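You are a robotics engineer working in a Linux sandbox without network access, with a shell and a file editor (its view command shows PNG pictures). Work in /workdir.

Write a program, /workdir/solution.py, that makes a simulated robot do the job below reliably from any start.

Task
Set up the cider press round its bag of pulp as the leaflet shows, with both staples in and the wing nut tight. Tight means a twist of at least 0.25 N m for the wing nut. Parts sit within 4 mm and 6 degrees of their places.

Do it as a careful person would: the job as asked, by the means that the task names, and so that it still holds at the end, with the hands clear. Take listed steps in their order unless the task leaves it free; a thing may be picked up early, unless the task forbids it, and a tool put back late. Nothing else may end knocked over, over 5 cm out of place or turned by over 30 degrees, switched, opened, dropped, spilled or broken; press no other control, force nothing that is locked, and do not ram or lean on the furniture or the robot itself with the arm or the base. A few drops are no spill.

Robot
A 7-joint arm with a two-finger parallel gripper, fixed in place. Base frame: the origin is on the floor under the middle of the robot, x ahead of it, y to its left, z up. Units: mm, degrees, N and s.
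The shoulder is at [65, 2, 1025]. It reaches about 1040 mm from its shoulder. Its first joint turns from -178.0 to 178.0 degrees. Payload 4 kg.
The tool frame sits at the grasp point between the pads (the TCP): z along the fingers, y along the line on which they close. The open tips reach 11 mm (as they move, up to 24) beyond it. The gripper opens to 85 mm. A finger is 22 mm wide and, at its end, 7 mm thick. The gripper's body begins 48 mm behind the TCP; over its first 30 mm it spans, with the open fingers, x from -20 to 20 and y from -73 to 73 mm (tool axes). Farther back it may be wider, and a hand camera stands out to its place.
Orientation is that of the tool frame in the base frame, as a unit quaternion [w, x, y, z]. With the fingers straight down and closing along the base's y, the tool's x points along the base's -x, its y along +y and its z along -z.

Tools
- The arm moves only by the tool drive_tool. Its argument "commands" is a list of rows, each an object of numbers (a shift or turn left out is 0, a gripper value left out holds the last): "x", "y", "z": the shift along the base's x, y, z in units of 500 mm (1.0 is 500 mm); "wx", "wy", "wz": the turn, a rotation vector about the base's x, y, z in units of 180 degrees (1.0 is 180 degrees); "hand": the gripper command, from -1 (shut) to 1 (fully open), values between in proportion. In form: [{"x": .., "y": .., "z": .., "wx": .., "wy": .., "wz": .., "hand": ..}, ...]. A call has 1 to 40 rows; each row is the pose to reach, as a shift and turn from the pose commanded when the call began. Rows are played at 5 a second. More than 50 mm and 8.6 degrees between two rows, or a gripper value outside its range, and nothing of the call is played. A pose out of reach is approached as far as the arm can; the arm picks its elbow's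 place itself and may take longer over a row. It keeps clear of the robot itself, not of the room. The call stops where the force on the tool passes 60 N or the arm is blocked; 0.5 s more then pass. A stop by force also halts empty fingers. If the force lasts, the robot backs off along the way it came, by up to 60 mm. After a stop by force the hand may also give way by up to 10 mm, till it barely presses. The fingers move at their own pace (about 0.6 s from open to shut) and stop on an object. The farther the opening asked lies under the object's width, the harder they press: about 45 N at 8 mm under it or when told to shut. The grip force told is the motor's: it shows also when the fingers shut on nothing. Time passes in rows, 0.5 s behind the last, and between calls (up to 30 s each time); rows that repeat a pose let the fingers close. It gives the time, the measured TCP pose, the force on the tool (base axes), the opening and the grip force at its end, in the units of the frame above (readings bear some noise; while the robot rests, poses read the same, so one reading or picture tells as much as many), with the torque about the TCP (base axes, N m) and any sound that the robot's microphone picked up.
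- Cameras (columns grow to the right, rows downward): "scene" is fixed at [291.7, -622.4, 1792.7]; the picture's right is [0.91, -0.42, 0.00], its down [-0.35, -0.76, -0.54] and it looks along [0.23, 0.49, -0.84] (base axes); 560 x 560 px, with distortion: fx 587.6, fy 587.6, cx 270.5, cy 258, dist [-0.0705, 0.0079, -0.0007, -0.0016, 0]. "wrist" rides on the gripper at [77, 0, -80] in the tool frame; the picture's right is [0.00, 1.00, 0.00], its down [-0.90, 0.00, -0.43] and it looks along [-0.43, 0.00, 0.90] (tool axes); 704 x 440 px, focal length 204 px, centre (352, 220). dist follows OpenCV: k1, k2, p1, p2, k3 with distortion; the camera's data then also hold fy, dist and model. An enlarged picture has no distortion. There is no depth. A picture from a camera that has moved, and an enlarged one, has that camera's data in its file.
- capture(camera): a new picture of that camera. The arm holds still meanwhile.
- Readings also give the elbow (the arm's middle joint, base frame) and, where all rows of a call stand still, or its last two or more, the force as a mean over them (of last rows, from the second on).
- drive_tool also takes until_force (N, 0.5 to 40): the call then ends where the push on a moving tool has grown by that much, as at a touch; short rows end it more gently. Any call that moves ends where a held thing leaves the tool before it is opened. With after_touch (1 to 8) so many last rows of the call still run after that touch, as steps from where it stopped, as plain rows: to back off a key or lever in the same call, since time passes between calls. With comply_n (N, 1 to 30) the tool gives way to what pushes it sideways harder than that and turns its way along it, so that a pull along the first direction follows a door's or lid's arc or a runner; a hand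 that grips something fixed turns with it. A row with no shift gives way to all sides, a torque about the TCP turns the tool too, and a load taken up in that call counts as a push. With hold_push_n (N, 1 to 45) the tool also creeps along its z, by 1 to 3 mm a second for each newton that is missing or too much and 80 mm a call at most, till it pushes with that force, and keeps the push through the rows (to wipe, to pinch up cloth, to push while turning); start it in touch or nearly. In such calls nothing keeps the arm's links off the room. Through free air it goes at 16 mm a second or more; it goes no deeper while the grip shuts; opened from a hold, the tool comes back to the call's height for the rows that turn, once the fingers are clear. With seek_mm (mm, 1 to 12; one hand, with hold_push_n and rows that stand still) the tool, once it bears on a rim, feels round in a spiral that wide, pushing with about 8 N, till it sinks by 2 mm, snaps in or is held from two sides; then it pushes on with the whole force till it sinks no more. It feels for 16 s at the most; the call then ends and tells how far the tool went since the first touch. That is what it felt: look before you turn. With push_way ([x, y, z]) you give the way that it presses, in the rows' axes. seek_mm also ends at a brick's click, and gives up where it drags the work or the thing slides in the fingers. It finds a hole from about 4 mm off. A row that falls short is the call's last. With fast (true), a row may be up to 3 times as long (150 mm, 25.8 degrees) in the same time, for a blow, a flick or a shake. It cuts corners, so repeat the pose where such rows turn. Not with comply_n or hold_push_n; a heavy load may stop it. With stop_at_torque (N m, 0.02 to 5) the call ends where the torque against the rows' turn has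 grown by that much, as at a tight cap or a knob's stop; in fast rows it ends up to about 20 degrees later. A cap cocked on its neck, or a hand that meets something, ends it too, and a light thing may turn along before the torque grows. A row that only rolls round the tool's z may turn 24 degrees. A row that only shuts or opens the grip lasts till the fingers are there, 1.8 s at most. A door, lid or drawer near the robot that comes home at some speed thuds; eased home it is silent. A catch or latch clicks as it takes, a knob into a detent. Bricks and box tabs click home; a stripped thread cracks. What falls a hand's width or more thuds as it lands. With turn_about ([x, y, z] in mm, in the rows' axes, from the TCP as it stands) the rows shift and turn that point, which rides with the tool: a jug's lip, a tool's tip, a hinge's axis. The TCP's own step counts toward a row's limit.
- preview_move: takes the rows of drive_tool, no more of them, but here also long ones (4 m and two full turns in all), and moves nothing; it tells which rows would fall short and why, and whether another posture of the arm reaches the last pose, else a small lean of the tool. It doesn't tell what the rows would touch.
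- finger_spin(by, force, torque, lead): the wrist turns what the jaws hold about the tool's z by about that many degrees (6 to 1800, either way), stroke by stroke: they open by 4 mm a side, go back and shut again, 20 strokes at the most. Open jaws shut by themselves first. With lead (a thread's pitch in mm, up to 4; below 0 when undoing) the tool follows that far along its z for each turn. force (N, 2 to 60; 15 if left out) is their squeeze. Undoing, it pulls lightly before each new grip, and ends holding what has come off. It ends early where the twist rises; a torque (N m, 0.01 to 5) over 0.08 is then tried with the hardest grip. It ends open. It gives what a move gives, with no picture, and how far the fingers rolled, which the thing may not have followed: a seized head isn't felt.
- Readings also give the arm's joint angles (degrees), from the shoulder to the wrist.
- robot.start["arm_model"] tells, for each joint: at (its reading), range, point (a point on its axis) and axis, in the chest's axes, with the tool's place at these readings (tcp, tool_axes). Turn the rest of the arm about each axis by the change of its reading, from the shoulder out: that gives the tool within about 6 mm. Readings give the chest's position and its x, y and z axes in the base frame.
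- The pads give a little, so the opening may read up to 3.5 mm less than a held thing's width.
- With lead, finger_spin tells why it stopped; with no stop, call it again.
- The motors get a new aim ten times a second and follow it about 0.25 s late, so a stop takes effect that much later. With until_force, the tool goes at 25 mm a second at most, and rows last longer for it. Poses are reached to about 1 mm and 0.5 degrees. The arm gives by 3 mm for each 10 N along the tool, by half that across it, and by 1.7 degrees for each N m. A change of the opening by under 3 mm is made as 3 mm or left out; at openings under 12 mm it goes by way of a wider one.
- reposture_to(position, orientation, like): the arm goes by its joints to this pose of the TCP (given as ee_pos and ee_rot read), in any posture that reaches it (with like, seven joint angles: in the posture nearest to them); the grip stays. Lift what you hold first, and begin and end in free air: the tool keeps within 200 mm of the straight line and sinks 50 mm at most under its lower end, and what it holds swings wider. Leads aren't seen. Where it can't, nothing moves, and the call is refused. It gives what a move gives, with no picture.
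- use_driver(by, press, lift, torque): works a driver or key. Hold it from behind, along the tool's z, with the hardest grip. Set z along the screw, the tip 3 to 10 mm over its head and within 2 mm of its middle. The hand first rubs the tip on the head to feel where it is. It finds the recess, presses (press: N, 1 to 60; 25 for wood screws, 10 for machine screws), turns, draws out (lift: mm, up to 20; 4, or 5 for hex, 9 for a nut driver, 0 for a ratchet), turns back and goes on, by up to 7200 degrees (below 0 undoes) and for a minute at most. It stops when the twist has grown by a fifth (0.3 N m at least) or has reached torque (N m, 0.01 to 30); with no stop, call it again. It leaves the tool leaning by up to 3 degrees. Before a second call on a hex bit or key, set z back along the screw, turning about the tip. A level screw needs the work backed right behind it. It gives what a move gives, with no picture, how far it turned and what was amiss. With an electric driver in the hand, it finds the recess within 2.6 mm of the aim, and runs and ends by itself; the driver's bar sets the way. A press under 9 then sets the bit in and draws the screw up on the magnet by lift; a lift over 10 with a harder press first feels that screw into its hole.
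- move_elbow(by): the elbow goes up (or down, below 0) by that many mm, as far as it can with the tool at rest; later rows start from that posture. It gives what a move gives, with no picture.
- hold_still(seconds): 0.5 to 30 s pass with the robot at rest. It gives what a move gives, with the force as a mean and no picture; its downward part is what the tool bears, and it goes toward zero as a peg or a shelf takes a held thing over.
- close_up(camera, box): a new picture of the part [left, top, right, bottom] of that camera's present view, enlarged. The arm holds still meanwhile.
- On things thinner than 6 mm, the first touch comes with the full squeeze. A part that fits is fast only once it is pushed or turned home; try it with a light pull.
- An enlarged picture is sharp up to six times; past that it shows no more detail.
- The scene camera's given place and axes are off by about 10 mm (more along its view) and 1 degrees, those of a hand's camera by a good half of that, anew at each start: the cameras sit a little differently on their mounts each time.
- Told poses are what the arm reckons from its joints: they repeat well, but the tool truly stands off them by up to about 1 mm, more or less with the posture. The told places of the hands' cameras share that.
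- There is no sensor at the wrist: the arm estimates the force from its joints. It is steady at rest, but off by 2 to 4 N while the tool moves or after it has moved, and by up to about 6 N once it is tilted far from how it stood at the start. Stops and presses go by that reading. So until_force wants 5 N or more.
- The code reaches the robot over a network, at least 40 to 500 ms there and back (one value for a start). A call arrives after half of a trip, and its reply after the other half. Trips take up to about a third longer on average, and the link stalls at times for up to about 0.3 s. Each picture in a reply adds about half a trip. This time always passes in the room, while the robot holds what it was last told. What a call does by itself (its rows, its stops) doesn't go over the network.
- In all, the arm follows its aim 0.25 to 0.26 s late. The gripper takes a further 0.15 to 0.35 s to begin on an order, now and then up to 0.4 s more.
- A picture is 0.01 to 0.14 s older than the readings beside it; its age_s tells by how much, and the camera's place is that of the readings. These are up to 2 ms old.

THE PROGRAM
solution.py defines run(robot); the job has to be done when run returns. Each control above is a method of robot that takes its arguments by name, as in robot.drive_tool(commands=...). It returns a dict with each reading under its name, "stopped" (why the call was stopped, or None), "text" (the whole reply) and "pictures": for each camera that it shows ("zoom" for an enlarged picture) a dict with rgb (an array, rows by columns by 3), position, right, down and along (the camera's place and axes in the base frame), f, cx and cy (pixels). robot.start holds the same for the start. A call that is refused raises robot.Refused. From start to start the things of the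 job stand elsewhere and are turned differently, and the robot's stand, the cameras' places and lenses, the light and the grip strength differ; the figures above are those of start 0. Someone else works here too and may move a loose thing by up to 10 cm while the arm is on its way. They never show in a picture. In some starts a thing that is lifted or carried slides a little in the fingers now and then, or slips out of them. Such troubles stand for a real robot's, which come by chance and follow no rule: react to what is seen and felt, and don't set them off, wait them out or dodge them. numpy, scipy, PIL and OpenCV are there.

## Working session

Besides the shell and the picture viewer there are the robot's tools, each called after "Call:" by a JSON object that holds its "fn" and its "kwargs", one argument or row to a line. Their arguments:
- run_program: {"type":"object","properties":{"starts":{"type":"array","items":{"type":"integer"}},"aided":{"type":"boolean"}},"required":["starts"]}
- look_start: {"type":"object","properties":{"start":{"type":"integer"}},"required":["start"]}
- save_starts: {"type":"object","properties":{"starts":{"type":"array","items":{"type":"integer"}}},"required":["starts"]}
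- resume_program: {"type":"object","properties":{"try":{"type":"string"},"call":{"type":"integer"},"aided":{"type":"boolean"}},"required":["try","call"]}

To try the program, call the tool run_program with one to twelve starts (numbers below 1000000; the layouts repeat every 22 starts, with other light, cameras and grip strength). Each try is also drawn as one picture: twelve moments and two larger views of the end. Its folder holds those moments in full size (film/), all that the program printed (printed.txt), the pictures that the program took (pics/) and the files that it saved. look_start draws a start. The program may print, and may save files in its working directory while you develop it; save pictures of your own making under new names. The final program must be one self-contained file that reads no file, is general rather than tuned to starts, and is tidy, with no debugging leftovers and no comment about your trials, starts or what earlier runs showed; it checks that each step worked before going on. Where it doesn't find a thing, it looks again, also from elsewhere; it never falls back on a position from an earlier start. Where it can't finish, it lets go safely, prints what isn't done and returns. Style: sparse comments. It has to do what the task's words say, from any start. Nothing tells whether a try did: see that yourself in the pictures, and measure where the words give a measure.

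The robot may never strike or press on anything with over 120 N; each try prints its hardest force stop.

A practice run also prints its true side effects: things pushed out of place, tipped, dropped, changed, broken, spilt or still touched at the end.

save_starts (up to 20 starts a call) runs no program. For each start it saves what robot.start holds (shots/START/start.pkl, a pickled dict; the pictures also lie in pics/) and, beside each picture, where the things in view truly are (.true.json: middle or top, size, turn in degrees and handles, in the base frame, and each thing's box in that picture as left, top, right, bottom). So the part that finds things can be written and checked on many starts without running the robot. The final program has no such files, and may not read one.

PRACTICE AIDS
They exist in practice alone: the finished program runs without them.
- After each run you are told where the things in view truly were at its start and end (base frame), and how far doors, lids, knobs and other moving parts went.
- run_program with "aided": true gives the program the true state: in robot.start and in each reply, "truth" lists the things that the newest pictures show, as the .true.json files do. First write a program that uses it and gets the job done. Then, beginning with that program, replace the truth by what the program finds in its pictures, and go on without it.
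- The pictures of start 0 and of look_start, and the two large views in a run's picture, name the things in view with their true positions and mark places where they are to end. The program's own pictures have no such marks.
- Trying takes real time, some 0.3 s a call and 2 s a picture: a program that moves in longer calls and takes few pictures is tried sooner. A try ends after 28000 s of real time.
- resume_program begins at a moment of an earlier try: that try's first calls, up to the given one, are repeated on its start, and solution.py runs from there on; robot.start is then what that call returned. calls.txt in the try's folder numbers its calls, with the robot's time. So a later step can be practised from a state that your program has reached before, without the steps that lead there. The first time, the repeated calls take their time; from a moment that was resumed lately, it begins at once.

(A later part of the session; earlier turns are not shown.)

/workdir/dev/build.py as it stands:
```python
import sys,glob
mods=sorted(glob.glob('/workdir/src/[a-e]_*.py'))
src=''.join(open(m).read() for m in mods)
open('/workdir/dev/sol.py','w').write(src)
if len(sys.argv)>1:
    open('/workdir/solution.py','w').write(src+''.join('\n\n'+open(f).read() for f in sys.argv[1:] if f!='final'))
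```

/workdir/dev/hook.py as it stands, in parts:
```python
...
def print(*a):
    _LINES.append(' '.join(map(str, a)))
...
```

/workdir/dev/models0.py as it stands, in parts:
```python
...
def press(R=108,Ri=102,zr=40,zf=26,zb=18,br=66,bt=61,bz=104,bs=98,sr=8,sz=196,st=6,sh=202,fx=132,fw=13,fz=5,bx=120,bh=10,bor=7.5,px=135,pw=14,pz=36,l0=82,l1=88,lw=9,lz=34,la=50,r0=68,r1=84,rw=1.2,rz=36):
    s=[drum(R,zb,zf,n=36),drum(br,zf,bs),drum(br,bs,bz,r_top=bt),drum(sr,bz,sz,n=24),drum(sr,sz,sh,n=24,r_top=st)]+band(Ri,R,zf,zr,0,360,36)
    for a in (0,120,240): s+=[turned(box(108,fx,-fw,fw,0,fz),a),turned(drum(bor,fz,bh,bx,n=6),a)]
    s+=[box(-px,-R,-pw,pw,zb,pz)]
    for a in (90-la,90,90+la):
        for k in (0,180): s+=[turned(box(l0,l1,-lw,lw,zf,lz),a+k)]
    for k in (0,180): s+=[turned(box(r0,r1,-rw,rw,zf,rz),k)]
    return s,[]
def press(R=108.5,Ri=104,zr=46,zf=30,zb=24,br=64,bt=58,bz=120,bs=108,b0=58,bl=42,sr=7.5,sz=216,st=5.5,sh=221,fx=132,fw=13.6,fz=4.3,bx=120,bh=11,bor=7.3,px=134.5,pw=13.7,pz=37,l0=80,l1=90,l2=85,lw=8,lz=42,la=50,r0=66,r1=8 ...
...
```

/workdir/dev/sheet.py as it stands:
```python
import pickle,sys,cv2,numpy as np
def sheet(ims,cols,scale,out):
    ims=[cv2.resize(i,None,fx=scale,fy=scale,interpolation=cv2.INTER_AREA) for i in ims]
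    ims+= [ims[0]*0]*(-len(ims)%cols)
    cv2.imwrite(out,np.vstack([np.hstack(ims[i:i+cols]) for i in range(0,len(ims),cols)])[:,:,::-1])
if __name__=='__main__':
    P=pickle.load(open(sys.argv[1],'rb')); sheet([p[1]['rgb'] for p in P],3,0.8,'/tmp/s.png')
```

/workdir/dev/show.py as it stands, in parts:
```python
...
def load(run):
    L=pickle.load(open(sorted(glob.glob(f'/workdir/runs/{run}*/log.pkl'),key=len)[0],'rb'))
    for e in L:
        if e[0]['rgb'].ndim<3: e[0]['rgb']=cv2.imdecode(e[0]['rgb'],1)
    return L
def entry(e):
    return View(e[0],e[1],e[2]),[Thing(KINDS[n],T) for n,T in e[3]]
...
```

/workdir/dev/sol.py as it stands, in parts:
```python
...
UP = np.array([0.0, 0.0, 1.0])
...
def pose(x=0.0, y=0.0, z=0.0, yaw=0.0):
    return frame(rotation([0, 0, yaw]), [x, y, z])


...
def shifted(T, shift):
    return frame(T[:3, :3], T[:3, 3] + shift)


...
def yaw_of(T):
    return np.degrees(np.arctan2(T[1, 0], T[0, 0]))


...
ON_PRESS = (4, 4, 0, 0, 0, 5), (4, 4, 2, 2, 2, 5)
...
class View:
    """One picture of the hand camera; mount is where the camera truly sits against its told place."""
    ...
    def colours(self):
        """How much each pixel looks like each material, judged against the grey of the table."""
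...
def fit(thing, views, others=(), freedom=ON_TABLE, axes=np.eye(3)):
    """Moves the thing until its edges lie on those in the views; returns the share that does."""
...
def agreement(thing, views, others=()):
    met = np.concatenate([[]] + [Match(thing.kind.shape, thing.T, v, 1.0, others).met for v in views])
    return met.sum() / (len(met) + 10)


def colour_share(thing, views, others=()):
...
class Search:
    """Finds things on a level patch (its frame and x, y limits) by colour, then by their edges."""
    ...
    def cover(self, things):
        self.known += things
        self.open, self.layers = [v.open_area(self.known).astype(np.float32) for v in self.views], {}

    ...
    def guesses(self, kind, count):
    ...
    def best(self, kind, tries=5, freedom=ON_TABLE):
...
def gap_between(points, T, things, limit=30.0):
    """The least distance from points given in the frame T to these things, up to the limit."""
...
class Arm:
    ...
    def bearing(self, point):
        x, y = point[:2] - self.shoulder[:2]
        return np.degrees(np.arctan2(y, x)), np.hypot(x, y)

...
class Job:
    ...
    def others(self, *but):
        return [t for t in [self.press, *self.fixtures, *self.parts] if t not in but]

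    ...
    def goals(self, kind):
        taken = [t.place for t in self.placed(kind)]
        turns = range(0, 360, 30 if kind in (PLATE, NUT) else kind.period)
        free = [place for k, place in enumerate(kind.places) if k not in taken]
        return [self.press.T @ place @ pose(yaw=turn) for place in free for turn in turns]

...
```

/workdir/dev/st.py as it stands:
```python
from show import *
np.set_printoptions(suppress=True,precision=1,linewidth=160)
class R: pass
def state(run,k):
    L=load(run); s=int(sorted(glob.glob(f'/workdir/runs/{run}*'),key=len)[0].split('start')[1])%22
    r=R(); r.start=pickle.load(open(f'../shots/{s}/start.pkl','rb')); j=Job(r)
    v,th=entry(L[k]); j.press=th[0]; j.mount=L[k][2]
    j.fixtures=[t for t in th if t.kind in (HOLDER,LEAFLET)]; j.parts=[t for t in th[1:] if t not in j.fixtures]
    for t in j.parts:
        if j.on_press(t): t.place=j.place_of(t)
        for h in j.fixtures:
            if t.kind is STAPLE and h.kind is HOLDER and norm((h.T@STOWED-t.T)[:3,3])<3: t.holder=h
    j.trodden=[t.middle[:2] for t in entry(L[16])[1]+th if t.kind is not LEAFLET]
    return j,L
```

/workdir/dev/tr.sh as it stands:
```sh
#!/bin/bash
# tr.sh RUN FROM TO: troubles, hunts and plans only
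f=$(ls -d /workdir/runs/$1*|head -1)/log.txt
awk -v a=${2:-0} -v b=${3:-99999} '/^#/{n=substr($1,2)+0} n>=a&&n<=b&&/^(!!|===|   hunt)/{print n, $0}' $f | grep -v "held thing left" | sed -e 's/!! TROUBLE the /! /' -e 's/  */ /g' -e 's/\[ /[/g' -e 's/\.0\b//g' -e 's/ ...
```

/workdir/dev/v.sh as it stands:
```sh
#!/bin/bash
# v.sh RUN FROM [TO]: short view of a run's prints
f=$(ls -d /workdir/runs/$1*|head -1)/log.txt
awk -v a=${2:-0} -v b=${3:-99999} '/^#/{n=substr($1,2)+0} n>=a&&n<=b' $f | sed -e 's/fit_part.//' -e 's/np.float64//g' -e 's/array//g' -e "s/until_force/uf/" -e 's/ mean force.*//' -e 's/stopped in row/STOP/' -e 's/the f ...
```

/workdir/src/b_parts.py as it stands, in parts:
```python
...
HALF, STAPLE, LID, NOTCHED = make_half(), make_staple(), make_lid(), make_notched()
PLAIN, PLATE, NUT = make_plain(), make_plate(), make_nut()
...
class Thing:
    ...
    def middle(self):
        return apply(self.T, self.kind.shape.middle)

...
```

View /workdir/runs/028_start122/film.png

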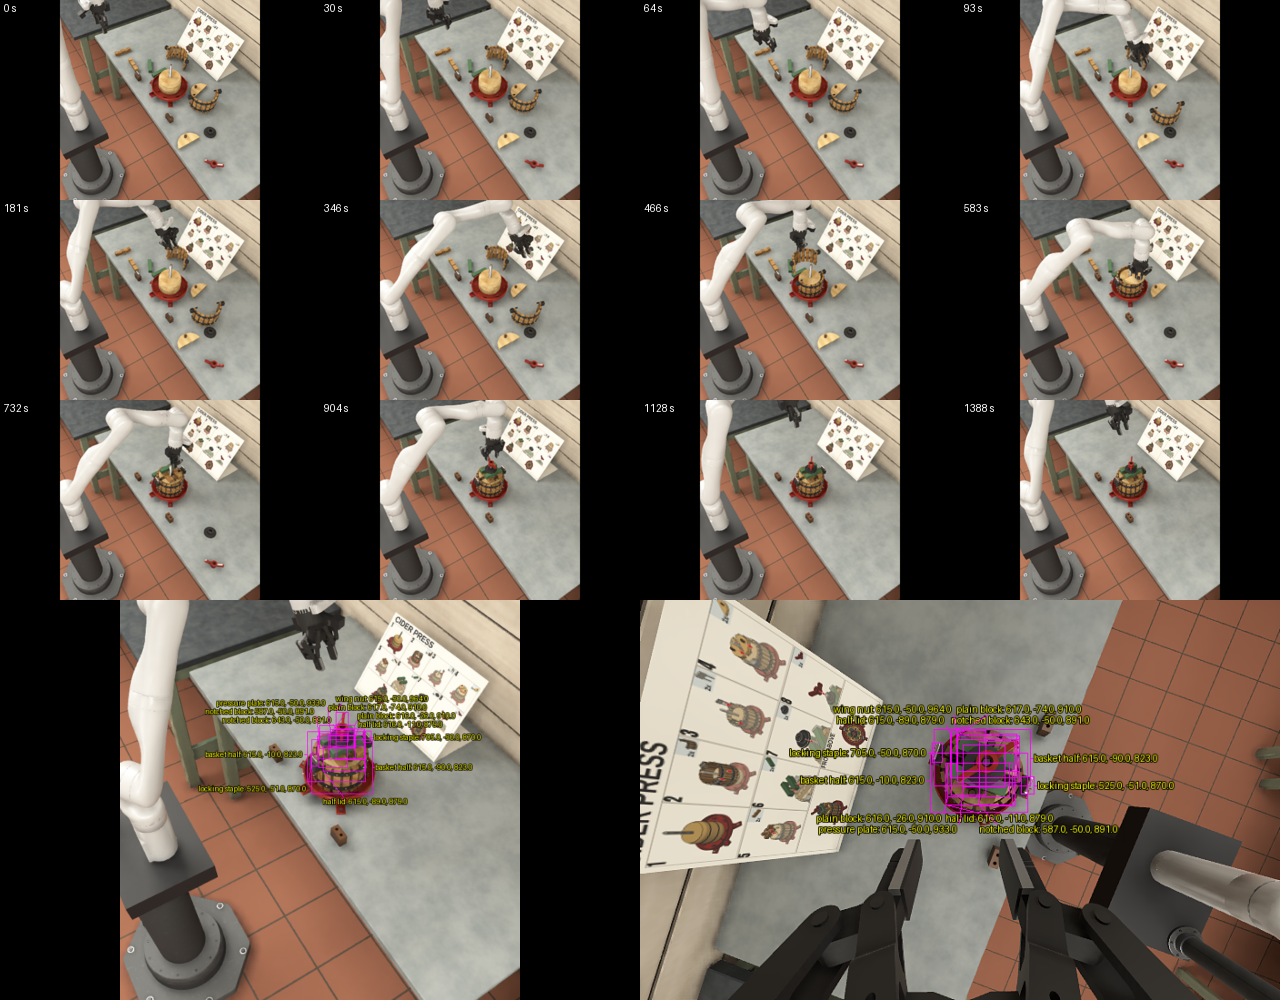

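```bash
cd /workdir/dev; python3 build.py hook.py; cat inject.py | head -60
```

```text
_P = {STAPLE: 0.7, NUT: 0.7, HALF: 0.15}
_ARMED = [None]; _DROPS = {}
_grasp0, _play0 = Job.grasp, Arm.play
def _grasp(s, thing, grip):
    _grasp0(s, thing, grip)
    if not hasattr(s, 'rng'): s.rng = np.random.default_rng(int(s.press.T[0, 3] * 1000) % 100000); _DROPS.clear()
    key = thing.kind.name, len(s.placed(thing.kind))
    _ARMED[0] = None
    if key not in _DROPS:
        _DROPS[key] = 0
        if s.rng.random() < _P.get(thing.kind, 0.35): _ARMED[0] = int(s.rng.integers(4, 26))
def _play(a, poses, gap=None, **options):
    j = _JOB[0]
    if _ARMED[0] is None or not j.held or options or gap is not None:
        return _play0(a, poses, gap, **options)
    if _ARMED[0] >= len(poses):
        _ARMED[0] -= len(poses); return _play0(a, poses)
    k, _ARMED[0] = _ARMED[0], None
    poses = (poses + poses[-1:] * 4)[:k + 4]
    rows = [dict(zip(('x', 'y', 'z', 'wx', 'wy', 'wz'), np.r_[(T[:3, 3] - a.T[:3, 3]) / 500, rotvec(T @ inv(a.T)) / 180].tolist())) for T in poses]
    rows[k]['hand'] = float(np.clip((j.grip.width + 14) / 42.5 - 1, -1, 1))
    a.call('drive_tool', commands=rows); print('!! INJECT', j.held.kind.name, 'at', a.T[:3, 3].round())
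    a.stopped = 'the held thing left the tool'; return a.stopped
Job.grasp, Arm.play = _grasp, _play
```

Call:
{"fn": "run_program", "kwargs": {
  "starts": [122],
  "aided": true
}}

```text
start 122: the program ran to its end; ended at 1362 s after 508 calls; force stops 0; side effects: none; picture: runs/029_start122/film.png
truly, at the start (base frame, mm): basket half middle [717.0, -268.0, 791.0], turned -108.0 degrees; locking staple middle [497.0, -230.0, 772.0], turned -90.0 degrees; half lid middle [759.0, -138.0, 757.0], turned 106.0 degrees; notched block middle [523.0, 241.0, 753.0], turned -94.0 degrees; plain block middle [612.0, 178.0, 752.0], turned 63.0 degrees; basket half middle [801.0, 118.0, 791.0], turned 12.0 degrees; locking staple middle [497.0, 130.0, 772.0], turned -90.0 degrees; half lid middle [504.0, -385.0, 757.0], turned 89.0 degrees; notched block middle [522.0, 392.0, 753.0], turned 178.0 degrees; plain block middle [634.0, 94.0, 752.0], turned 3.0 degrees; pressure plate middle [640.0, -418.0, 751.0], turned -58.0 degrees; wing nut middle [537.0, -575.0, 758.0], turned 131.0 degrees
truly, at the end (base frame, mm): basket half middle [616.0, -91.0, 823.0], turned -90.0 degrees; locking staple middle [705.0, -51.0, 870.0], turned -88.0 degrees; half lid middle [615.0, -12.0, 879.0], turned 90.0 degrees; notched block middle [643.0, -51.0, 891.0], turned -90.0 degrees; plain block middle [615.0, -27.0, 910.0], turned 0.0 degrees; basket half middle [615.0, -10.0, 823.0], turned 90.0 degrees; locking staple middle [525.0, -51.0, 870.0], turned 92.0 degrees; half lid middle [615.0, -90.0, 879.0], turned -90.0 degrees; notched block middle [588.0, -51.0, 891.0], turned -90.0 degrees; plain block middle [616.0, -74.0, 910.0], turned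 0.0 degrees; pressure plate middle [614.0, -51.0, 933.0], turned -146.0 degrees; wing nut middle [615.0, -50.0, 962.0], turned -45.0 degrees
#33 basket half is not where it was; #80 basket half is lost; #94 basket half did not go down into its place; #303 wing nut left the fingers [4 troubles]
```

```bash
cd /workdir; ls runs/028_start122/pics | grep png | sed -n '95,135p' | tr '\n' ' '; echo; grep -c close_up runs/028_start122/calls.txt; grep -n "close_up\|capture" runs/028_start122/calls.txt | awk '{print NR": "$1}' | sed -n '108,135p' | tr '\n' ' '; cat runs/028_start122/pics/480_zoom.json; cd dev; W=220 ./tr.sh 029_start122; W=200 ./v.sh 029_start122 28 50 | cut -c1-200
```

```text
288_zoom.png 290_zoom.png 293_zoom.png 297_zoom.png 299_zoom.png 306_zoom.png 308_zoom.png 311_zoom.png 315_zoom.png 317_zoom.png 323_zoom.png 325_zoom.png 328_zoom.png 332_zoom.png 338_zoom.png 341_zoom.png 347_zoom.png 349_zoom.png 411_zoom.png 413_zoom.png 415_zoom.png 418_zoom.png 420_zoom.png 425_zoom.png 429_zoom.png 431_zoom.png 433_zoom.png 435_zoom.png 437_zoom.png 439_zoom.png 442_zoom.png 444_zoom.png 446_zoom.png 448_zoom.png 450_zoom.png 452_zoom.png 454_zoom.png 456_zoom.png 458_zoom.png 460_zoom.png 462_zoom.png 
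154
108: 306:306 109: 311:311 110: 313:313 111: 371:371 112: 373:373 113: 375:375 114: 377:377 115: 379:379 116: 383:383 117: 387:387 118: 389:389 119: 391:391 120: 393:393 121: 395:395 122: 397:397 123: 399:399 124: 401:401 125: 403:403 126: 405:405 127: 407:407 128: 409:409 129: 411:411 130: 413:413 131: 415:415 132: 417:417 133: 419:419 134: 421:421 135: 424:424 {"position": [630.8, -188.7, 1130.0], "right": [-0.3192, -0.9476, 0.0033], "down": [-0.9392, 0.3169, 0.1327], "along": [-0.1268, 0.0393, -0.9911], "f": 485.9, "cx": 356.8, "cy": 406.7, "age_s": 0.024}33 ! basket half is not where it was
41 hunt basket half 0.15 [832 -320 871] lie 3; 0.11 [799 -307 886] lie 0; 0.09 [809 -328 860] lie 3 22s TRUE [([789, -297, 791], -107, 0), ([801, 118, 791], 12, 0)]
41 hunt basket half 0.11 [587 -141 916] lie 1; 0.08 [578 -137 859] lie 0; 0.08 [590 -144 865] lie 0 77s TRUE [([789, -297, 791], -107, 0), ([801, 118, 791], 12, 0)]
48 hunt basket half 0.13 [567 9 1000] lie 2; 0.13 [678 -8 998] lie 3; 0.12 [576 5 972] lie 2 24s TRUE [([789, -297, 791], -107, 0), ([801, 118, 791], 12, 0)]
48 hunt basket half 0.13 [672 -10 1015] lie 2; 0.10 [604 2 963] lie 1; 0.10 [590 -94 825] lie 3 80s TRUE [([789, -297, 791], -107, 0), ([801, 118, 791], 12, 0)]
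55 hunt basket half 0.08 [737 23 827] lie 0; 0.08 [722 25 806] lie 3; 0.08 [682 -165 890] lie 3 22s TRUE [([789, -297, 791], -107, 0), ([801, 118, 791], 12, 0)]
55 hunt basket half 0.11 [749 -258 909] lie 0; 0.11 [664 -69 833] lie 0; 0.08 [793 -226 879] lie 2 74s TRUE [([789, -297, 791], -107, 0), ([801, 118, 791], 12, 0)]
61 hunt basket half 0.12 [639 -159 899] lie 2; 0.07 [639 -156 885] lie 1; 0.07 [600 -149 896] lie 1 17s TRUE [([789, -297, 791], -107, 0), ([801, 118, 791], 12, 0)]
61 hunt basket half 0.13 [613 -138 919] lie 1; 0.12 [654 -129 924] lie 3; 0.11 [678 -133 854] lie 0 68s TRUE [([789, -297, 791], -107, 0), ([801, 118, 791], 12, 0)]
68 hunt basket half 0.12 [739 -303 884] lie 1; 0.09 [751 -319 879] lie 1; 0.09 [743 -301 878] lie 1 24s TRUE [([789, -297, 791], -107, 0), ([801, 118, 791], 12, 0)]
68 hunt basket half 0.37 [752 -292 887] lie 0; 0.21 [748 -286 890] lie 3; 0.15 [740 -289 887] lie 1 70s TRUE [([789, -297, 791], -107, 0), ([801, 118, 791], 12, 0)]
80 hunt basket half 0.11 [790 -263 855] lie 0; 0.11 [786 -258 795] lie 3; 0.11 [789 -274 795] lie 3 26s TRUE [([789, -297, 791], -107, 0), ([801, 118, 791], 12, 0)]
80 hunt basket half 0.16 [768 -275 820] lie 3; 0.13 [779 -283 827] lie 3; 0.10 [799 -286 804] lie 0 88s TRUE [([789, -297, 791], -107, 0), ([801, 118, 791], 12, 0)]
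80 ! basket half is lost
94 ! basket half did not go down into its place
303 ! wing nut left the fingers
311 hunt wing nut 0.62 [532 -427 755] lie 2; 0.62 [532 -427 754] lie 2; 0.44 [534 -430 756] lie 2 5s TRUE [([532, -427, 756], 120, 90)]
340 hunt wing nut 0.71 [540 -352 758] lie 0; 0.41 [540 -352 758] lie 0; 0.36 [540 -352 758] lie 0 6s TRUE [([540, -352, 758], -47, 0)]
#28 pic14 find_holders/look_round/look_down
 search staple holder 0.78 (([497.4, -229.8, 757. ]), (89.8))
 plan basket half [717.2 -269.9 790.3] cost 2.82 (([74.7, -2.4, 117.3]), 29, ([-25. , 711.4, 856.5, 1. , -7.9, 7.1]), ([-12.8, 567.1, 888.4, 1.8, -7.7, 12.7])) 0.1s
#29 t73 work/advance/take/travel/go/go n14 p[691.7 -296.1 950.1] F[1.3 -1.5 0.3] M[0.31, 0.09, -0.27] gap 28.8 gf 0.1 q[-20 54 20 39 -18 80 14] 
#30 pic15 work/advance/take/grasp
 fit basket half 0.70 moved [-0. 0.1 -0. ] [0. 0. 0.1] at [717.2 -269.8 790.2] yaw -107.7 tilt 0.0
#31 t74 work/advance/take/grasp/go/go n2 p[694.7 -297.1 925.9] F[0.4 2.6 0. ] M[-0.2, -0.12, -0.1] gap 28.8 gf 0.1 q[-19 55 20 42 -18 77 15] 
#32 t78 work/advance/take/grasp/ease n15 {'uf': 10} p[704.1 -300. 856.2] F[1.4 -0.2 0.5] M[0.18, 0.05, -0.03] gap 28.8 gf 0.2 q[-19 60 19 44 -19 70 16] 
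#33 pic16 work/advance/take/grasp
 fit basket half 0.11 moved [6.5 7.1 0. ] [-0. -0. -7.] at [723.8 -262.8 790.2] yaw -114.8 tilt 0.0
!! TROUBLE the basket half is not where it was
#34 t80 work/back_off n4 p[704.1 -300.1 856.2] F[1.5 -0.1 0.5] M[0.18, 0.04, -0.02] gap 28.8 gf 0.0 q[-19 60 19 44 -19 70 16] 
#35 t82 work/back_off n9 p[694.5 -297.3 925.6] F[1.6 1.3 0.2] M[-0.11, 0.0, -0.07] gap 28.8 gf 0.0 q[-20 56 19 41 -18 78 15] 
#36 t85 t/hunt/look_round/look_down/travel/go/go n12 p[583.8 -214.7 1024.4] F[1.3 -0.6 0.7] M[0.03, 0.12, 0.17] gap 28.8 gf 0.1 q[-6 23 24 86 -14 53 11] 
#37 pic17 ance/find_lost/hunt/look_round/look_down
#38 t88 t/hunt/look_round/look_down/travel/go/go n13 p[552.5 -348.4 1002.6] F[1.4 -1.2 1.3] M[0.24, 0.13, 0.07] gap 28.8 gf 0.1 q[-50 35 -2 73 -28 65 96] 
#39 pic18 ance/find_lost/hunt/look_round/look_down
#40 t94 t/hunt/look_round/look_down/travel/go/go n21 p[655.3 -97.7 1001.9] F[1.1 -0.8 1.6] M[0.26, 0.03, 0.08] gap 28.8 gf 0.1 q[28 40 47 74 -5 61 -73] 
#41 pic19 ance/find_lost/hunt/look_round/look_down
 fit half lid 0.65 moved [0.1 -0.1 0. ] [0. -0. 0.3] at [759.4 -138.7 756.3] yaw 105.9 tilt 0.0
 fit half lid 0.55 moved [-0. -1. 0.] [-0. 0. -0.] at [503.9 -385.4 756.2] yaw 88.9 tilt 0.0
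 fit pressure plate 0.68 moved [-0.2 -1. 0. ] [0. -0. -0.4] at [640.3 -418.7 750.3] yaw -5.6 tilt 0.0
 search basket half 0.68 (([789.1, -299. , 790.2]), (-107.4))
 search basket half 0.00 None
 hunt basket half 0.15 [832. -320. 871.] lie 3; 0.11 [799. -307. 886.] lie 0; 0.09 [809. -328. 860.] lie 3 22s TRUE [([789.0, -297.0, 791.0], -107.0, 0), ([801.0, 118.0, 791.0], 12.0, 0)]
 hunt basket half 0.11 [587. -141. 916.] lie 1; 0.08 [578. -137. 859.] lie 0; 0.08 [590. -144. 865.] lie 0 77s TRUE [([789.0, -297.0, 791.0], -107.0, 0), ([801.0, 118.0, 791.0], 12.0, 0)]
#42 t126 /hunt/look_round/look_down/travel/unwind n0 {'by': 250} p[655.1 -97.9 1002. ] F[1.1 0.3 -0.5] M[-0.09, -0.17, -0.01] gap 28.8 gf 0.0 q[11 35 13 73 20 63 -91] out of reach, approached as far a
#43 t129 t/hunt/look_round/look_down/travel/go/go n15 p[538.5 -89.5 1107.3] F[0.8 1. 0.4] M[-0.15, 0.04, -0.08] gap 28.8 gf 0.1 q[-16 17 -7 75 2 78 -2] 
#44 pic20 ance/find_lost/hunt/look_round/look_down
#45 t133 t/hunt/look_round/look_down/travel/go/go n14 p[532.6 -229.3 1080.4] F[1.5 0.2 -0.2] M[0.02, 0.1, 0.04] gap 28.8 gf 0.0 q[-50 31 -22 64 -10 85 81] 
#46 pic21 ance/find_lost/hunt/look_round/look_down
#47 t138 t/hunt/look_round/look_down/travel/go/go n22 p[584.1 42.8 1080.3] F[1.3 -0.5 0.7] M[0.14, 0.0, 0.04] gap 28.8 gf 0.0 q[23 30 11 64 16 87 -85] 
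#48 pic22 ance/find_lost/hunt/look_round/look_down
 fit half lid 0.69 moved [0.3 0.2 0. ] [-0. -0. -0.4] at [759.7 -138.5 756.3] yaw 105.5 tilt 0.0
 fit half lid 0.50 moved [-0.1 1.3 0. ] [-0. 0. 0.] at [503.7 -384.1 756.2] yaw 89.0 tilt 0.0
 fit plain block 0.77 moved [0.3 0.7 -0. ] [0. -0. 0.2] at [634.8 95. 751.3] yaw 2.9 tilt 0.0
 fit basket half 0.21 moved [0.4 3.3 -0.1] [0. 0.3 4.3] at [615.9 -5.4 822.2] yaw 94.2 tilt 0.4
 fit basket half 0.22 moved [-0.6 -1.7 0.1] [0. -0.1 -2.9] at [614.9 -94.2 822.3] yaw -93.0 tilt 0.1
 search basket half 0.03 (([411.7, -237.1, 790.2]), (141.3))
 hunt basket half 0.13 [567. 9. 1000.] lie 2; 0.13 [678. -8. 998.] lie 3; 0.12 [576. 5. 972.] lie 2 24s TRUE [([789.0, -297.0, 791.0], -107.0, 0), ([801.0, 118.0, 791.0], 12.0, 0)]
 hunt basket half 0.13 [672. -10. 1015.] lie 2; 0.10 [604. 2. 963.] lie 1; 0.10 [590. -94. 825.] lie 3 80s TRUE [([789.0, -297.0, 791.0], -107.0, 0), ([801.0, 118.0, 791.0], 12.0, 0)]
#49 t172 t/hunt/look_round/look_down/travel/go/go n14 p[649.5 -81.6 1014.6] F[-0.3 0.9 0.8] M[-0.15, -0.29, 0.0] gap 28.8 gf 0.2 q[-13 25 -8 86 5 45 -4] 
#50 pic23 ance/find_lost/hunt/look_round/look_down
```

```bash
cd /workdir/dev; W=200 ./v.sh 029_start122 9 26 | grep -v "^#.* t[0-9]"; W=220 ./v.sh 029_start122 81 104; python3 - <<'EOF'
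import cv2,numpy as np
ims=[cv2.imread(f'/workdir/runs/028_start122/pics/{k}_zoom.png') for k in (349,411,413,415,418,420)]
ims=[cv2.resize(i,(660,412)) for i in ims]
cv2.imwrite('/tmp/s.png',np.vstack([np.hstack(ims[k:k+2]) for k in (0,2,4)]))
EOF
```

```text
#10 pic5 find_press/calibrate
 search press 0.41 (([609.1, -50.4, 850.3]), (0.0))
 fit press 0.74 moved [0. -0.1 0.2] [0. 0.1 0.2] at [614.2 -50.8 851.1] yaw 0.1 tilt 0.2
 fit press 0.76 moved [-0. 0.1 -0.2] [-0.1 0. 0.2] at [614.1 -50.6 850.8] yaw 0.1 tilt 0.1
 fit press 0.78 moved [-0.1 0. -0.1] [0. -0.1 0.2] at [614. -50.7 850.8] yaw 0.0 tilt 0.2
#12 pic6 survey/look_down
#14 pic7 survey/look_down
#16 pic8 survey/look_down
#18 pic9 survey/look_down
#20 pic10 survey/look_down
#22 pic11 survey/look_down
#24 pic12 survey/look_down
 search basket half 0.59 (([717.2, -269.9, 790.3]), (-107.9))
 search basket half 0.10 (([290.9, -380.2, 790.2]), (-44.3))
 search leaflet 0.59 (([982.1, 64.8, 871.5]), (2.6))
 search half lid 0.71 (([759.2, -138.6, 756.3]), (105.6))
 search half lid 0.73 (([503.9, -384.4, 756.2]), (89.0))
 search notched block 0.70 (([523.6, 241.8, 752.2]), (85.7))
 search notched block 0.74 (([522.2, 391.8, 752.2]), (-2.0))
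 search plain block 0.69 (([634.5, 94.3, 751.3]), (2.7))
 search plain block 0.55 (([612.2, 177.8, 751.3]), (62.9))
 search pressure plate 0.72 (([640.5, -417.7, 750.3]), (-5.1))
 search wing nut 0.68 (([537.8, -574.9, 757.2]), (130.2))
#26 pic13 find_holders/look_round/look_down
 search staple holder 0.85 (([497.2, 129.6, 757.6]), (90.0))
#81 t357 work/back_off n4 p[812.6 -98.1 992.9] F[1.2 0.3 1.1] M[0.0, 0.17, 0.03] gap 28.8 gf 0.1 q[7 57 16 32 13 74 -80] 
#82 t360 work/back_off n9 p[793.6 -67.7 1052.8] F[1.7 0.1 -0.8] M[-0.26, 0.03, -0.04] gap 28.8 gf 0.0 q[10 54 16 28 14 82 -79] 
 plan basket half [789.1 -298.7 790.2] cost 4.14 (([74.7, -4.8, 117.7]), 29, ([-24.7, 786.7, 857. , 2.1, -15.9, 7.4]), ([-12.8, 564.8, 888.8, 3.6, -15.5, 12.7])) 0.1s
#83 t365 work/advance/take/travel/go/go n21 p[748.7 -320.3 948.3] F[1.7 -1.2 1.1] M[0.35, 0.29, 0.07] gap 28.8 gf 0.1 q[-27 59 -6 30 3 75 7] 
#84 pic38 work/advance/take/grasp
 fit basket half 0.74 moved [-0.2 0.2 -0. ] [-0. 0. 0.1] at [788.9 -298.5 790.2] yaw -107.3 tilt 0.0
#85 t366 work/advance/take/grasp/go/go n2 p[754.7 -322.5 923.8] F[1.9 0.3 0.9] M[0.01, 0.04, 0.09] gap 28.8 gf 0.0 q[-27 61 -6 31 3 72 7] 
#86 t370 work/advance/take/grasp/ease n15 {'uf': 10} p[774.3 -327.9 857.5] F[0.8 0.2 0.6] M[-0.09, 0.07, -0.1] gap 28.8 gf 0.1 q[-27 68 -6 28 3 69 8] 
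#87 pic39 work/advance/take/grasp
 fit basket half 0.80 moved [0.1 -0.1 -0. ] [0. 0. -0.2] at [789. -298.6 790.2] yaw -107.4 tilt 0.0
#88 t372 work/advance/take/grasp n4 p[774.3 -327.8 857.4] F[1.5 -0.5 0.8] M[-0.06, 0.24, -0.17] gap 8.8 gf 29.9 q[-27 68 -6 28 3 69 8] 
#89 t374 work/advance/take/go/go n7 p[773.9 -327.8 907.5] F[0.5 0. -2.2] M[-0.1, -0.14, 0.07] gap 8.8 gf 30.0 q[-26 67 -5 20 3 78 8] 
#90 t378 k/advance/set_in_place/bring/carry/go/go n15 p[610.4 -174.2 977.1] F[0.7 -0.2 -1.3] M[-0.03, 0.05, -0.14] gap 8.8 gf 29.7 q[-31 30 -16 82 3 54 17] 
#91 pic40 /advance/set_in_place/bring/inspect_hold
 fit basket half 0.75 moved [-0.4 -0.2 -0.8] [-0. -0.4 -0.7] at [615.1 -141.7 911.2] yaw -89.4 tilt 0.5
 fit basket half 0.73 moved [-0.2 -0.3 -0.6] [0.2 -0.4 -0.6] at [615.4 -141.6 911.1] yaw -89.4 tilt 0.7
#92 t384 work/advance/set_in_place/bring/ease n22 {'uf': 8} p[609.8 -128.1 903. ] F[0.2 -0.2 -0.6] M[-0.06, -0.24, -0.05] gap 8.8 gf 29.8 q[-24 33 -14 93 6 39 10] 
#93 pic41 /advance/set_in_place/bring/inspect_hold
 fit basket half 0.64 moved [0. 0.5 0. ] [-0.9 0.1 -0.4] at [615.4 -96.4 836.7] yaw -89.9 tilt 0.9
 fit basket half 0.64 moved [0. 0.5 0. ] [-0.8 0.1 -0.4] at [615.4 -96.4 836.7] yaw -89.8 tilt 0.8
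 drift [-0.2 0. -0. ]
#94 t388 work/advance/set_in_place/lower/ease n16 {'uf': 7} p[610.3 -126. 893.6] F[1.4 -0.5 0.7] M[0.01, 0.0, 0.05] gap 9.2 gf 29.8 q[-25 34 -14 93 5 38 10] STOP 13: touch
!! TROUBLE the basket half did not go down into its place
#95 t391 work/back_off/ease n9 {'uf': 20} p[609.9 -125. 953. ] F[0.9 0.6 -2.1] M[-0.01, 0.09, -0.09] gap 8.8 gf 29.8 q[-25 30 -14 88 4 47 10] 
#96 t393 k/advance/set_in_place/bring/carry/go/go n7 p[609.1 -175. 975.9] F[-0.4 -0.3 -1.8] M[0.14, -0.19, -0.08] gap 8.8 gf 30.2 q[-30 30 -14 83 2 53 17] 
#97 pic42 /advance/set_in_place/bring/inspect_hold
 fit basket half 0.75 moved [-0.7 -0.7 -0.6] [0.8 -0.7 0.1] at [614.4 -141.9 910.4] yaw -90.2 tilt 1.0
 fit basket half 0.73 moved [-0.6 -0.6 -0.4] [0.7 -0.6 0.1] at [614.6 -142. 910.2] yaw -90.1 tilt 0.9
#98 t400 work/advance/set_in_place/bring/ease n22 {'uf': 8} p[609.4 -128. 903.6] F[0.3 0.6 -0.9] M[-0.01, 0.08, -0.03] gap 8.8 gf 30.1 q[-24 33 -13 93 4 39 11] 
#99 pic43 /advance/set_in_place/bring/inspect_hold
 fit basket half 0.65 moved [0.1 0.5 -0.3] [-0.7 -0. -0.1] at [614.9 -95.9 837.6] yaw -89.7 tilt 0.5
 fit basket half 0.63 moved [0.1 0.4 -0.1] [-0.6 0. -0.1] at [614.9 -95.8 837.5] yaw -89.7 tilt 0.4
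 drift [-0.2 0. 0. ]
#100 t403 work/advance/set_in_place/lower/ease n16 {'uf': 7} p[609.8 -125.9 889.3] F[1.7 0.5 -1.8] M[-0.06, 0.21, 0.04] gap 8.8 gf 30.0 q[-24 34 -13 94 4 36 11] STOP 14: touch
#101 t405 work/advance/set_in_place/release n4 p[609.9 -125.9 889.3] F[1.3 0.5 0.2] M[-0.03, 0.22, 0.03] gap 18.5 gf 0.1 q[-24 34 -13 94 4 36 11] 
#102 t407 work/advance/set_in_place/release/go/go n7 p[609.6 -125.8 914.4] F[1.8 0.2 0.7] M[-0.19, 0.05, -0.03] gap 18.5 gf 0.0 q[-24 32 -13 92 4 40 11] 
#103 t409 work/advance/set_in_place/release/go/go n5 p[609.8 -125.4 974.4] F[1.8 -0.5 0.5] M[0.27, 0.17, -0.17] gap 18.5 gf 0.0 q[-24 28 -14 87 3 50 12] 
#104 pic44 work/advance/set_in_place
 drift [-0.3 -0. -0.2]
 fit basket half 0.63 moved [1.1 -0.1 0.4] [-0.4 -0.5 -0.4] at [616.3 -92.7 822.3] yaw -90.5 tilt 0.5
```

View /tmp/s.png

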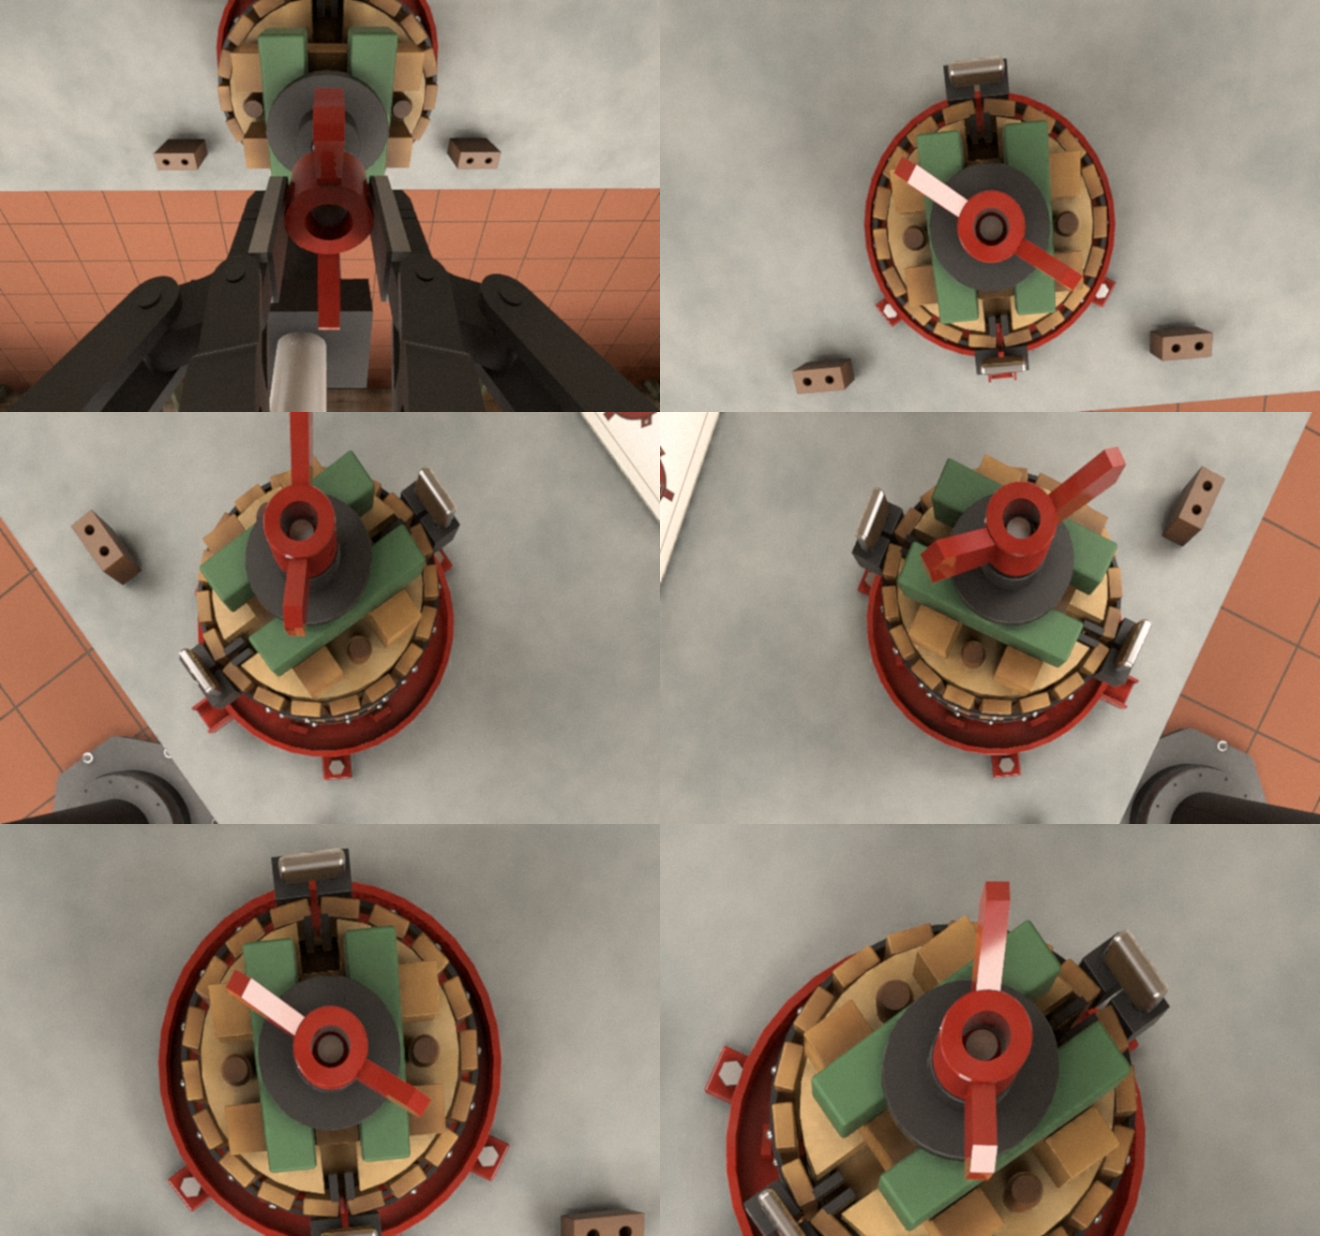

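```bash
cd /workdir; cat > solution.py <<'EOF'
def run(robot):
    print(robot.start['text'][:1500])
EOF
```

```text
(no output)
```

Call:
{"fn": "resume_program", "kwargs": {
  "try": "028_start122",
  "call": 366,
  "aided": true
}}

```text
start 122: the program ran to its end; ended at 1088 s after 0 calls; force stops 0; side effects: cp nut is still touched; picture: runs/030_start122/film.png
truly, at the start (base frame, mm): basket half middle [717.0, -268.0, 791.0], turned -108.0 degrees; locking staple middle [497.0, -230.0, 772.0], turned -90.0 degrees; half lid middle [759.0, -138.0, 757.0], turned 106.0 degrees; notched block middle [523.0, 241.0, 753.0], turned -94.0 degrees; plain block middle [612.0, 178.0, 752.0], turned 63.0 degrees; basket half middle [801.0, 118.0, 791.0], turned 12.0 degrees; locking staple middle [497.0, 130.0, 772.0], turned -90.0 degrees; half lid middle [504.0, -385.0, 757.0], turned 89.0 degrees; notched block middle [522.0, 392.0, 753.0], turned 178.0 degrees; plain block middle [634.0, 94.0, 752.0], turned 3.0 degrees; pressure plate middle [640.0, -418.0, 751.0], turned -58.0 degrees; wing nut middle [537.0, -575.0, 758.0], turned 131.0 degrees
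truly, at the end (base frame, mm): basket half middle [615.0, -90.0, 823.0], turned -90.0 degrees; locking staple middle [525.0, -51.0, 870.0], turned -90.0 degrees; half lid middle [616.0, -11.0, 879.0], turned 90.0 degrees; notched block middle [643.0, -50.0, 891.0], turned 90.0 degrees; plain block middle [616.0, -26.0, 910.0], turned 0.0 degrees; basket half middle [615.0, -10.0, 823.0], turned 90.0 degrees; locking staple middle [705.0, -50.0, 870.0], turned 91.0 degrees; half lid middle [615.0, -89.0, 879.0], turned -90.0 degrees; notched block middle [587.0, -50.0, 891.0], turned -90.0 degrees; plain block middle [617.0, -74.0, 910.0], turned 0.0 degrees; pressure plate middle [615.0, -50.0, 933.0], turned -159.0 degrees; wing nut middle [615.0, -50.0, 964.0], turned -127.0 degrees; leaflet middle [1000.0, 65.0, 873.0], turned -87.0 degrees
time: 1087.5
ee_pos: [614.5, -50.9, 979.8]
ee_rot: [-0.008, 0.891, 0.454, 0.009]
contact_force: [2.5, -2.0, 0.9]
torque: [0.1, 0.0, 0.05]
finger_gap: 32.0
gripper_force: 29.9
joint angles: [-8.6, 36.6, -4.7, 67.2, 1.6, 75.9, 58.3]
elbow: [307.1, -43.1, 1363.0]
joints allow a turn about the tool's z of: [260.0, -140.0]
chest position: [-0.0, 0.0, 1024.7]
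chest axes: [[1.0, 0.0, 0.0], [0.0, 1.0, 0.0], [0.0, 0.0, 1.0]]
stopped in row 6: the torque grew by the amount asked; the commanded pose is now the measured one
```

```bash
cd /workdir; cp final_v1.py solution.py; grep -h "left the tool" runs/0*/log.txt | sed -e 's/^#[0-9]* t[0-9]* //' | awk '{print $1}' | sed 's/.*\/\([a-z_]*\/[a-z_]*\/[a-z_]*\)$/\1/' | sort | uniq -c | sort -rn | head -20; grep -h "screw_down" runs/0*/log.txt | grep -o "stopped in row [0-9]*: .\{40\}" | sed 's/row [0-9]*//' | sort | uniq -c
```

```text
     71 !!
     25 take/go/go
     23 carry/go/go
      3 travel/go/go
      2 advance/go/go
      1 set_in_place/lower/ease
      1 advance/take/grasp
      1 advance/set_aside/ease
     43 stopped in : the force on the tool changed by as much
     71 stopped in : the torque grew by the amount asked; the
```

```bash
cd /workdir; md5sum solution.py; cd dev; python3 build.py; cat show.py | head -30; cat > /tmp/n1.py <<'EOF'
import sys,json; sys.path.insert(0,'/workdir/dev')
from st import *
j,L=state('029_start122',-1)
nut=[t for t in j.parts if t.kind is NUT][0]; j.parts.remove(nut)
def view(k):
    p=json.load(open(f'/workdir/runs/028_start122/pics/{k}_zoom.json')); p['rgb']=cv2.imread(f'/workdir/runs/028_start122/pics/{k}_zoom.png')[...,::-1].copy()
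    return View(p,50,j.mount)
for ks in ((411,413,415),(418,420,425)):
    vs=[view(k) for k in ks]
    for name,up,fr in (('old',12,ON_PRESS),('new',8,((0,0,9,0,0,16),(1,1,5,1,1,8)))):
        out=[]
        for g in j.goals(NUT)[:6]:
            t=Thing(NUT,shifted(g,up*UP)); e=fit(t,vs,j.others(),fr); out.append(f'{e:.2f}*{colour_share(t,vs,j.others())**.5:.2f} z{t.middle[2]:.0f} y{yaw_of(t.T):.0f}')
        print(name,' | '.join(out))
EOF
python3 /tmp/n1.py; python3 show.py 029_start122 7 10 11 12
```

```text
8c1e18099650efbbf274846ee313e1d9  solution.py
from sol import *
from sheet import sheet
import pickle,sys,glob
KINDS={k.name:k for k in (PRESS,HOLDER,LEAFLET,HALF,STAPLE,LID,NOTCHED,PLAIN,PLATE,NUT)}
def load(run):
    L=pickle.load(open(sorted(glob.glob(f'/workdir/runs/{run}*/log.pkl'),key=len)[0],'rb'))
    for e in L:
        if e[0]['rgb'].ndim<3: e[0]['rgb']=cv2.imdecode(e[0]['rgb'],1)
    return L
def entry(e):
    return View(e[0],e[1],e[2]),[Thing(KINDS[n],T) for n,T in e[3]]
if __name__=='__main__':
    L=load(sys.argv[1]); ims=[]; raw='raw' in sys.argv; ks=[int(a) for a in sys.argv[2:] if a!='raw']
    for k in ks:
        v,things=entry(L[k]); im=v.rgb.copy()
        for t in [] if raw else things:
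            m=Match(t.kind.shape,t.T,v,1.0,[o for o in things if o is not t])
            for uv,met in zip(v.project(m.points),m.met): cv2.circle(im,tuple(int(round(a)) for a in uv),1,(0,255,0) if met else (255,0,255),-1)
        cv2.putText(im,f'{k}: {L[k][4]}',(5,20),0,.6,(255,255,0),2); ims.append(im)
    sheet(ims,*((3,.7) if len(ks)>4 else (2,.9) if len(ks)>1 else (1,1.3)),'/tmp/s.png')
old 0.31*0.79 z973 y0 | 0.29*0.79 z973 y25 | 0.41*0.90 z972 y54 | 0.33*0.80 z973 y86 | 0.31*0.79 z973 y120 | 0.29*0.77 z973 y153
new 0.51*0.76 z963 y-4 | 0.53*0.81 z964 y37 | 0.88*0.92 z964 y53 | 0.55*0.78 z964 y74 | 0.55*0.77 z964 y104 | 0.53*0.75 z964 y166
old 0.42*0.80 z970 y-1 | 0.39*0.78 z971 y35 | 0.56*0.90 z969 y54 | 0.40*0.78 z969 y86 | 0.40*0.77 z969 y121 | 0.41*0.77 z969 y146
new 0.59*0.79 z965 y-12 | 0.54*0.78 z965 y37 | 0.90*0.92 z965 y53 | 0.52*0.77 z965 y97 | 0.52*0.77 z965 y111 | 0.52*0.76 z965 y161
```

View /tmp/s.png

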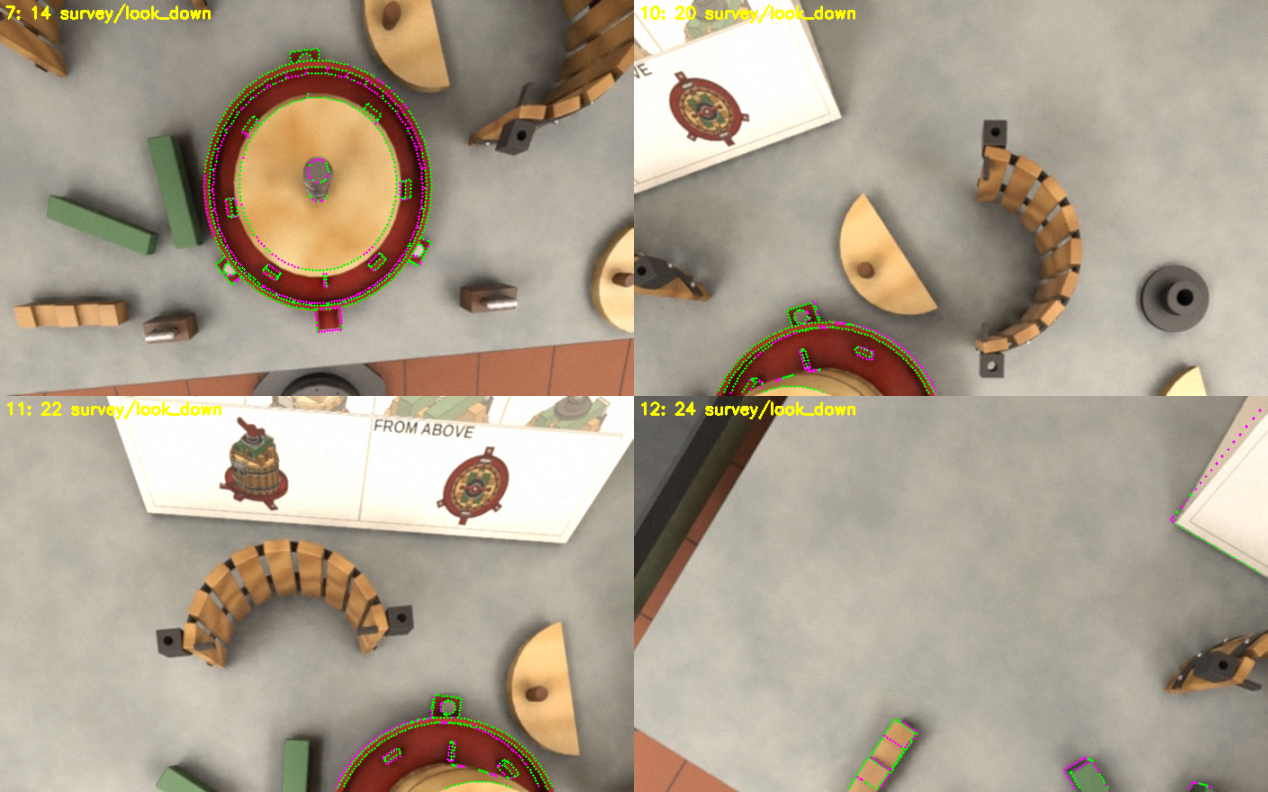

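```bash
cd /workdir/dev; cat > /tmp/h1.py <<'EOF'
import sys,json; sys.path.insert(0,'/workdir/dev')
from st import *
j,L=state('029_start122',12)
vs=[entry(L[k])[0] for k in range(6,13)]
az=j.arm.bearing(j.press.T[:3,3])[0]; patch=pose(*j.arm.shoulder[:2],j.table,az)
s=Search(vs,patch,(100,980,-780,780),[j.press])
for rnd in range(2):
    for T in s.guesses(HALF,9):
        t=Thing(HALF,T); m0=t.middle; y0=yaw_of(T); e=fit(t,vs,s.known); print(m0,round(y0),'->',t.middle,round(yaw_of(t.T)),round(e,2),round(colour_share(t,vs,s.known),2),round(gap_between(HALF.shape.skin,t.T,s.known)))
    s.cover([s.best(HALF)[1]]); print()
t=Thing(HALF,pose(0,0,j.table,12)); t.T=shifted(t.T,np.array([801,118,0])-t.middle*[1,1,0])
print(fit(t,vs,[j.press]),[round(colour_share(t,[v],[j.press]),2) for v in vs],[round(agreement(t,[v],[j.press]),2) for v in vs])
cv2.imwrite('/tmp/s.png',np.hstack([cv2.resize((vs[k].colours['wood']*255).astype(np.uint8),(640,400)) for k in (4,5)]))
EOF
python3 /tmp/h1.py
```

```text
[ 285.9 -363.8  790.2] -57 -> [ 277.6 -368.4  790.2] -55 0.1 0.66 30
[ 392.1 -362.   790.2] 2 -> [ 396.6 -356.4  790.2] 4 0.08 0.66 30
[ 718.4 -269.2  790.2] -110 -> [ 717.2 -269.9  790.3] -108 0.65 0.8 30
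[ 289.  -375.4  790.2] -49 -> [ 293.8 -378.9  790.2] -42 0.12 0.69 30
[ 390.4 -379.9  790.2] 2 -> [ 393.7 -371.8  790.2] 3 0.09 0.71 30
[ 390.3 -352.3  790.2] -5 -> [ 390.4 -346.4  790.2] -6 0.07 0.69 30
[ 373.3 -373.5  790.2] -7 -> [ 367.6 -365.5  790.2] -15 0.07 0.69 30
[802.1 118.4 790.2] 10 -> [803.2 117.5 790.2] 12 0.72 0.78 30
[ 390.7 -378.2  790.2] 18 -> [ 395.2 -380.8  790.2] 17 0.1 0.73 30

[ 285.9 -363.8  790.2] -57 -> [ 277.6 -368.4  790.2] -55 0.1 0.66 30
[ 392.1 -362.   790.2] 2 -> [ 396.6 -356.4  790.2] 4 0.08 0.66 30
[ 289.  -375.4  790.2] -49 -> [ 293.8 -378.9  790.2] -42 0.12 0.69 30
[ 390.4 -379.9  790.2] 2 -> [ 393.7 -371.8  790.2] 3 0.09 0.71 30
[ 390.3 -352.3  790.2] -5 -> [ 390.4 -346.4  790.2] -6 0.07 0.69 30
[ 373.3 -373.5  790.2] -7 -> [ 367.6 -365.5  790.2] -15 0.07 0.69 30
[802.1 118.4 790.2] 10 -> [803.2 117.5 790.2] 12 0.72 0.78 30
[ 390.7 -378.2  790.2] 18 -> [ 395.2 -380.8  790.2] 17 0.1 0.73 30
[ 305.6 -358.9  790.2] -49 -> [ 309.  -364.5  790.2] -46 0.12 0.63 30

0.7081377151799687 [np.float64(0.62), np.float64(0.78), 0.0, 0.0, np.float64(0.26), np.float64(0.93), np.float64(0.71)] [np.float64(0.71), np.float64(0.6), np.float64(0.0), np.float64(0.0), np.float64(0.49), np.float64(0.72), np.float64(0.61)]
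```

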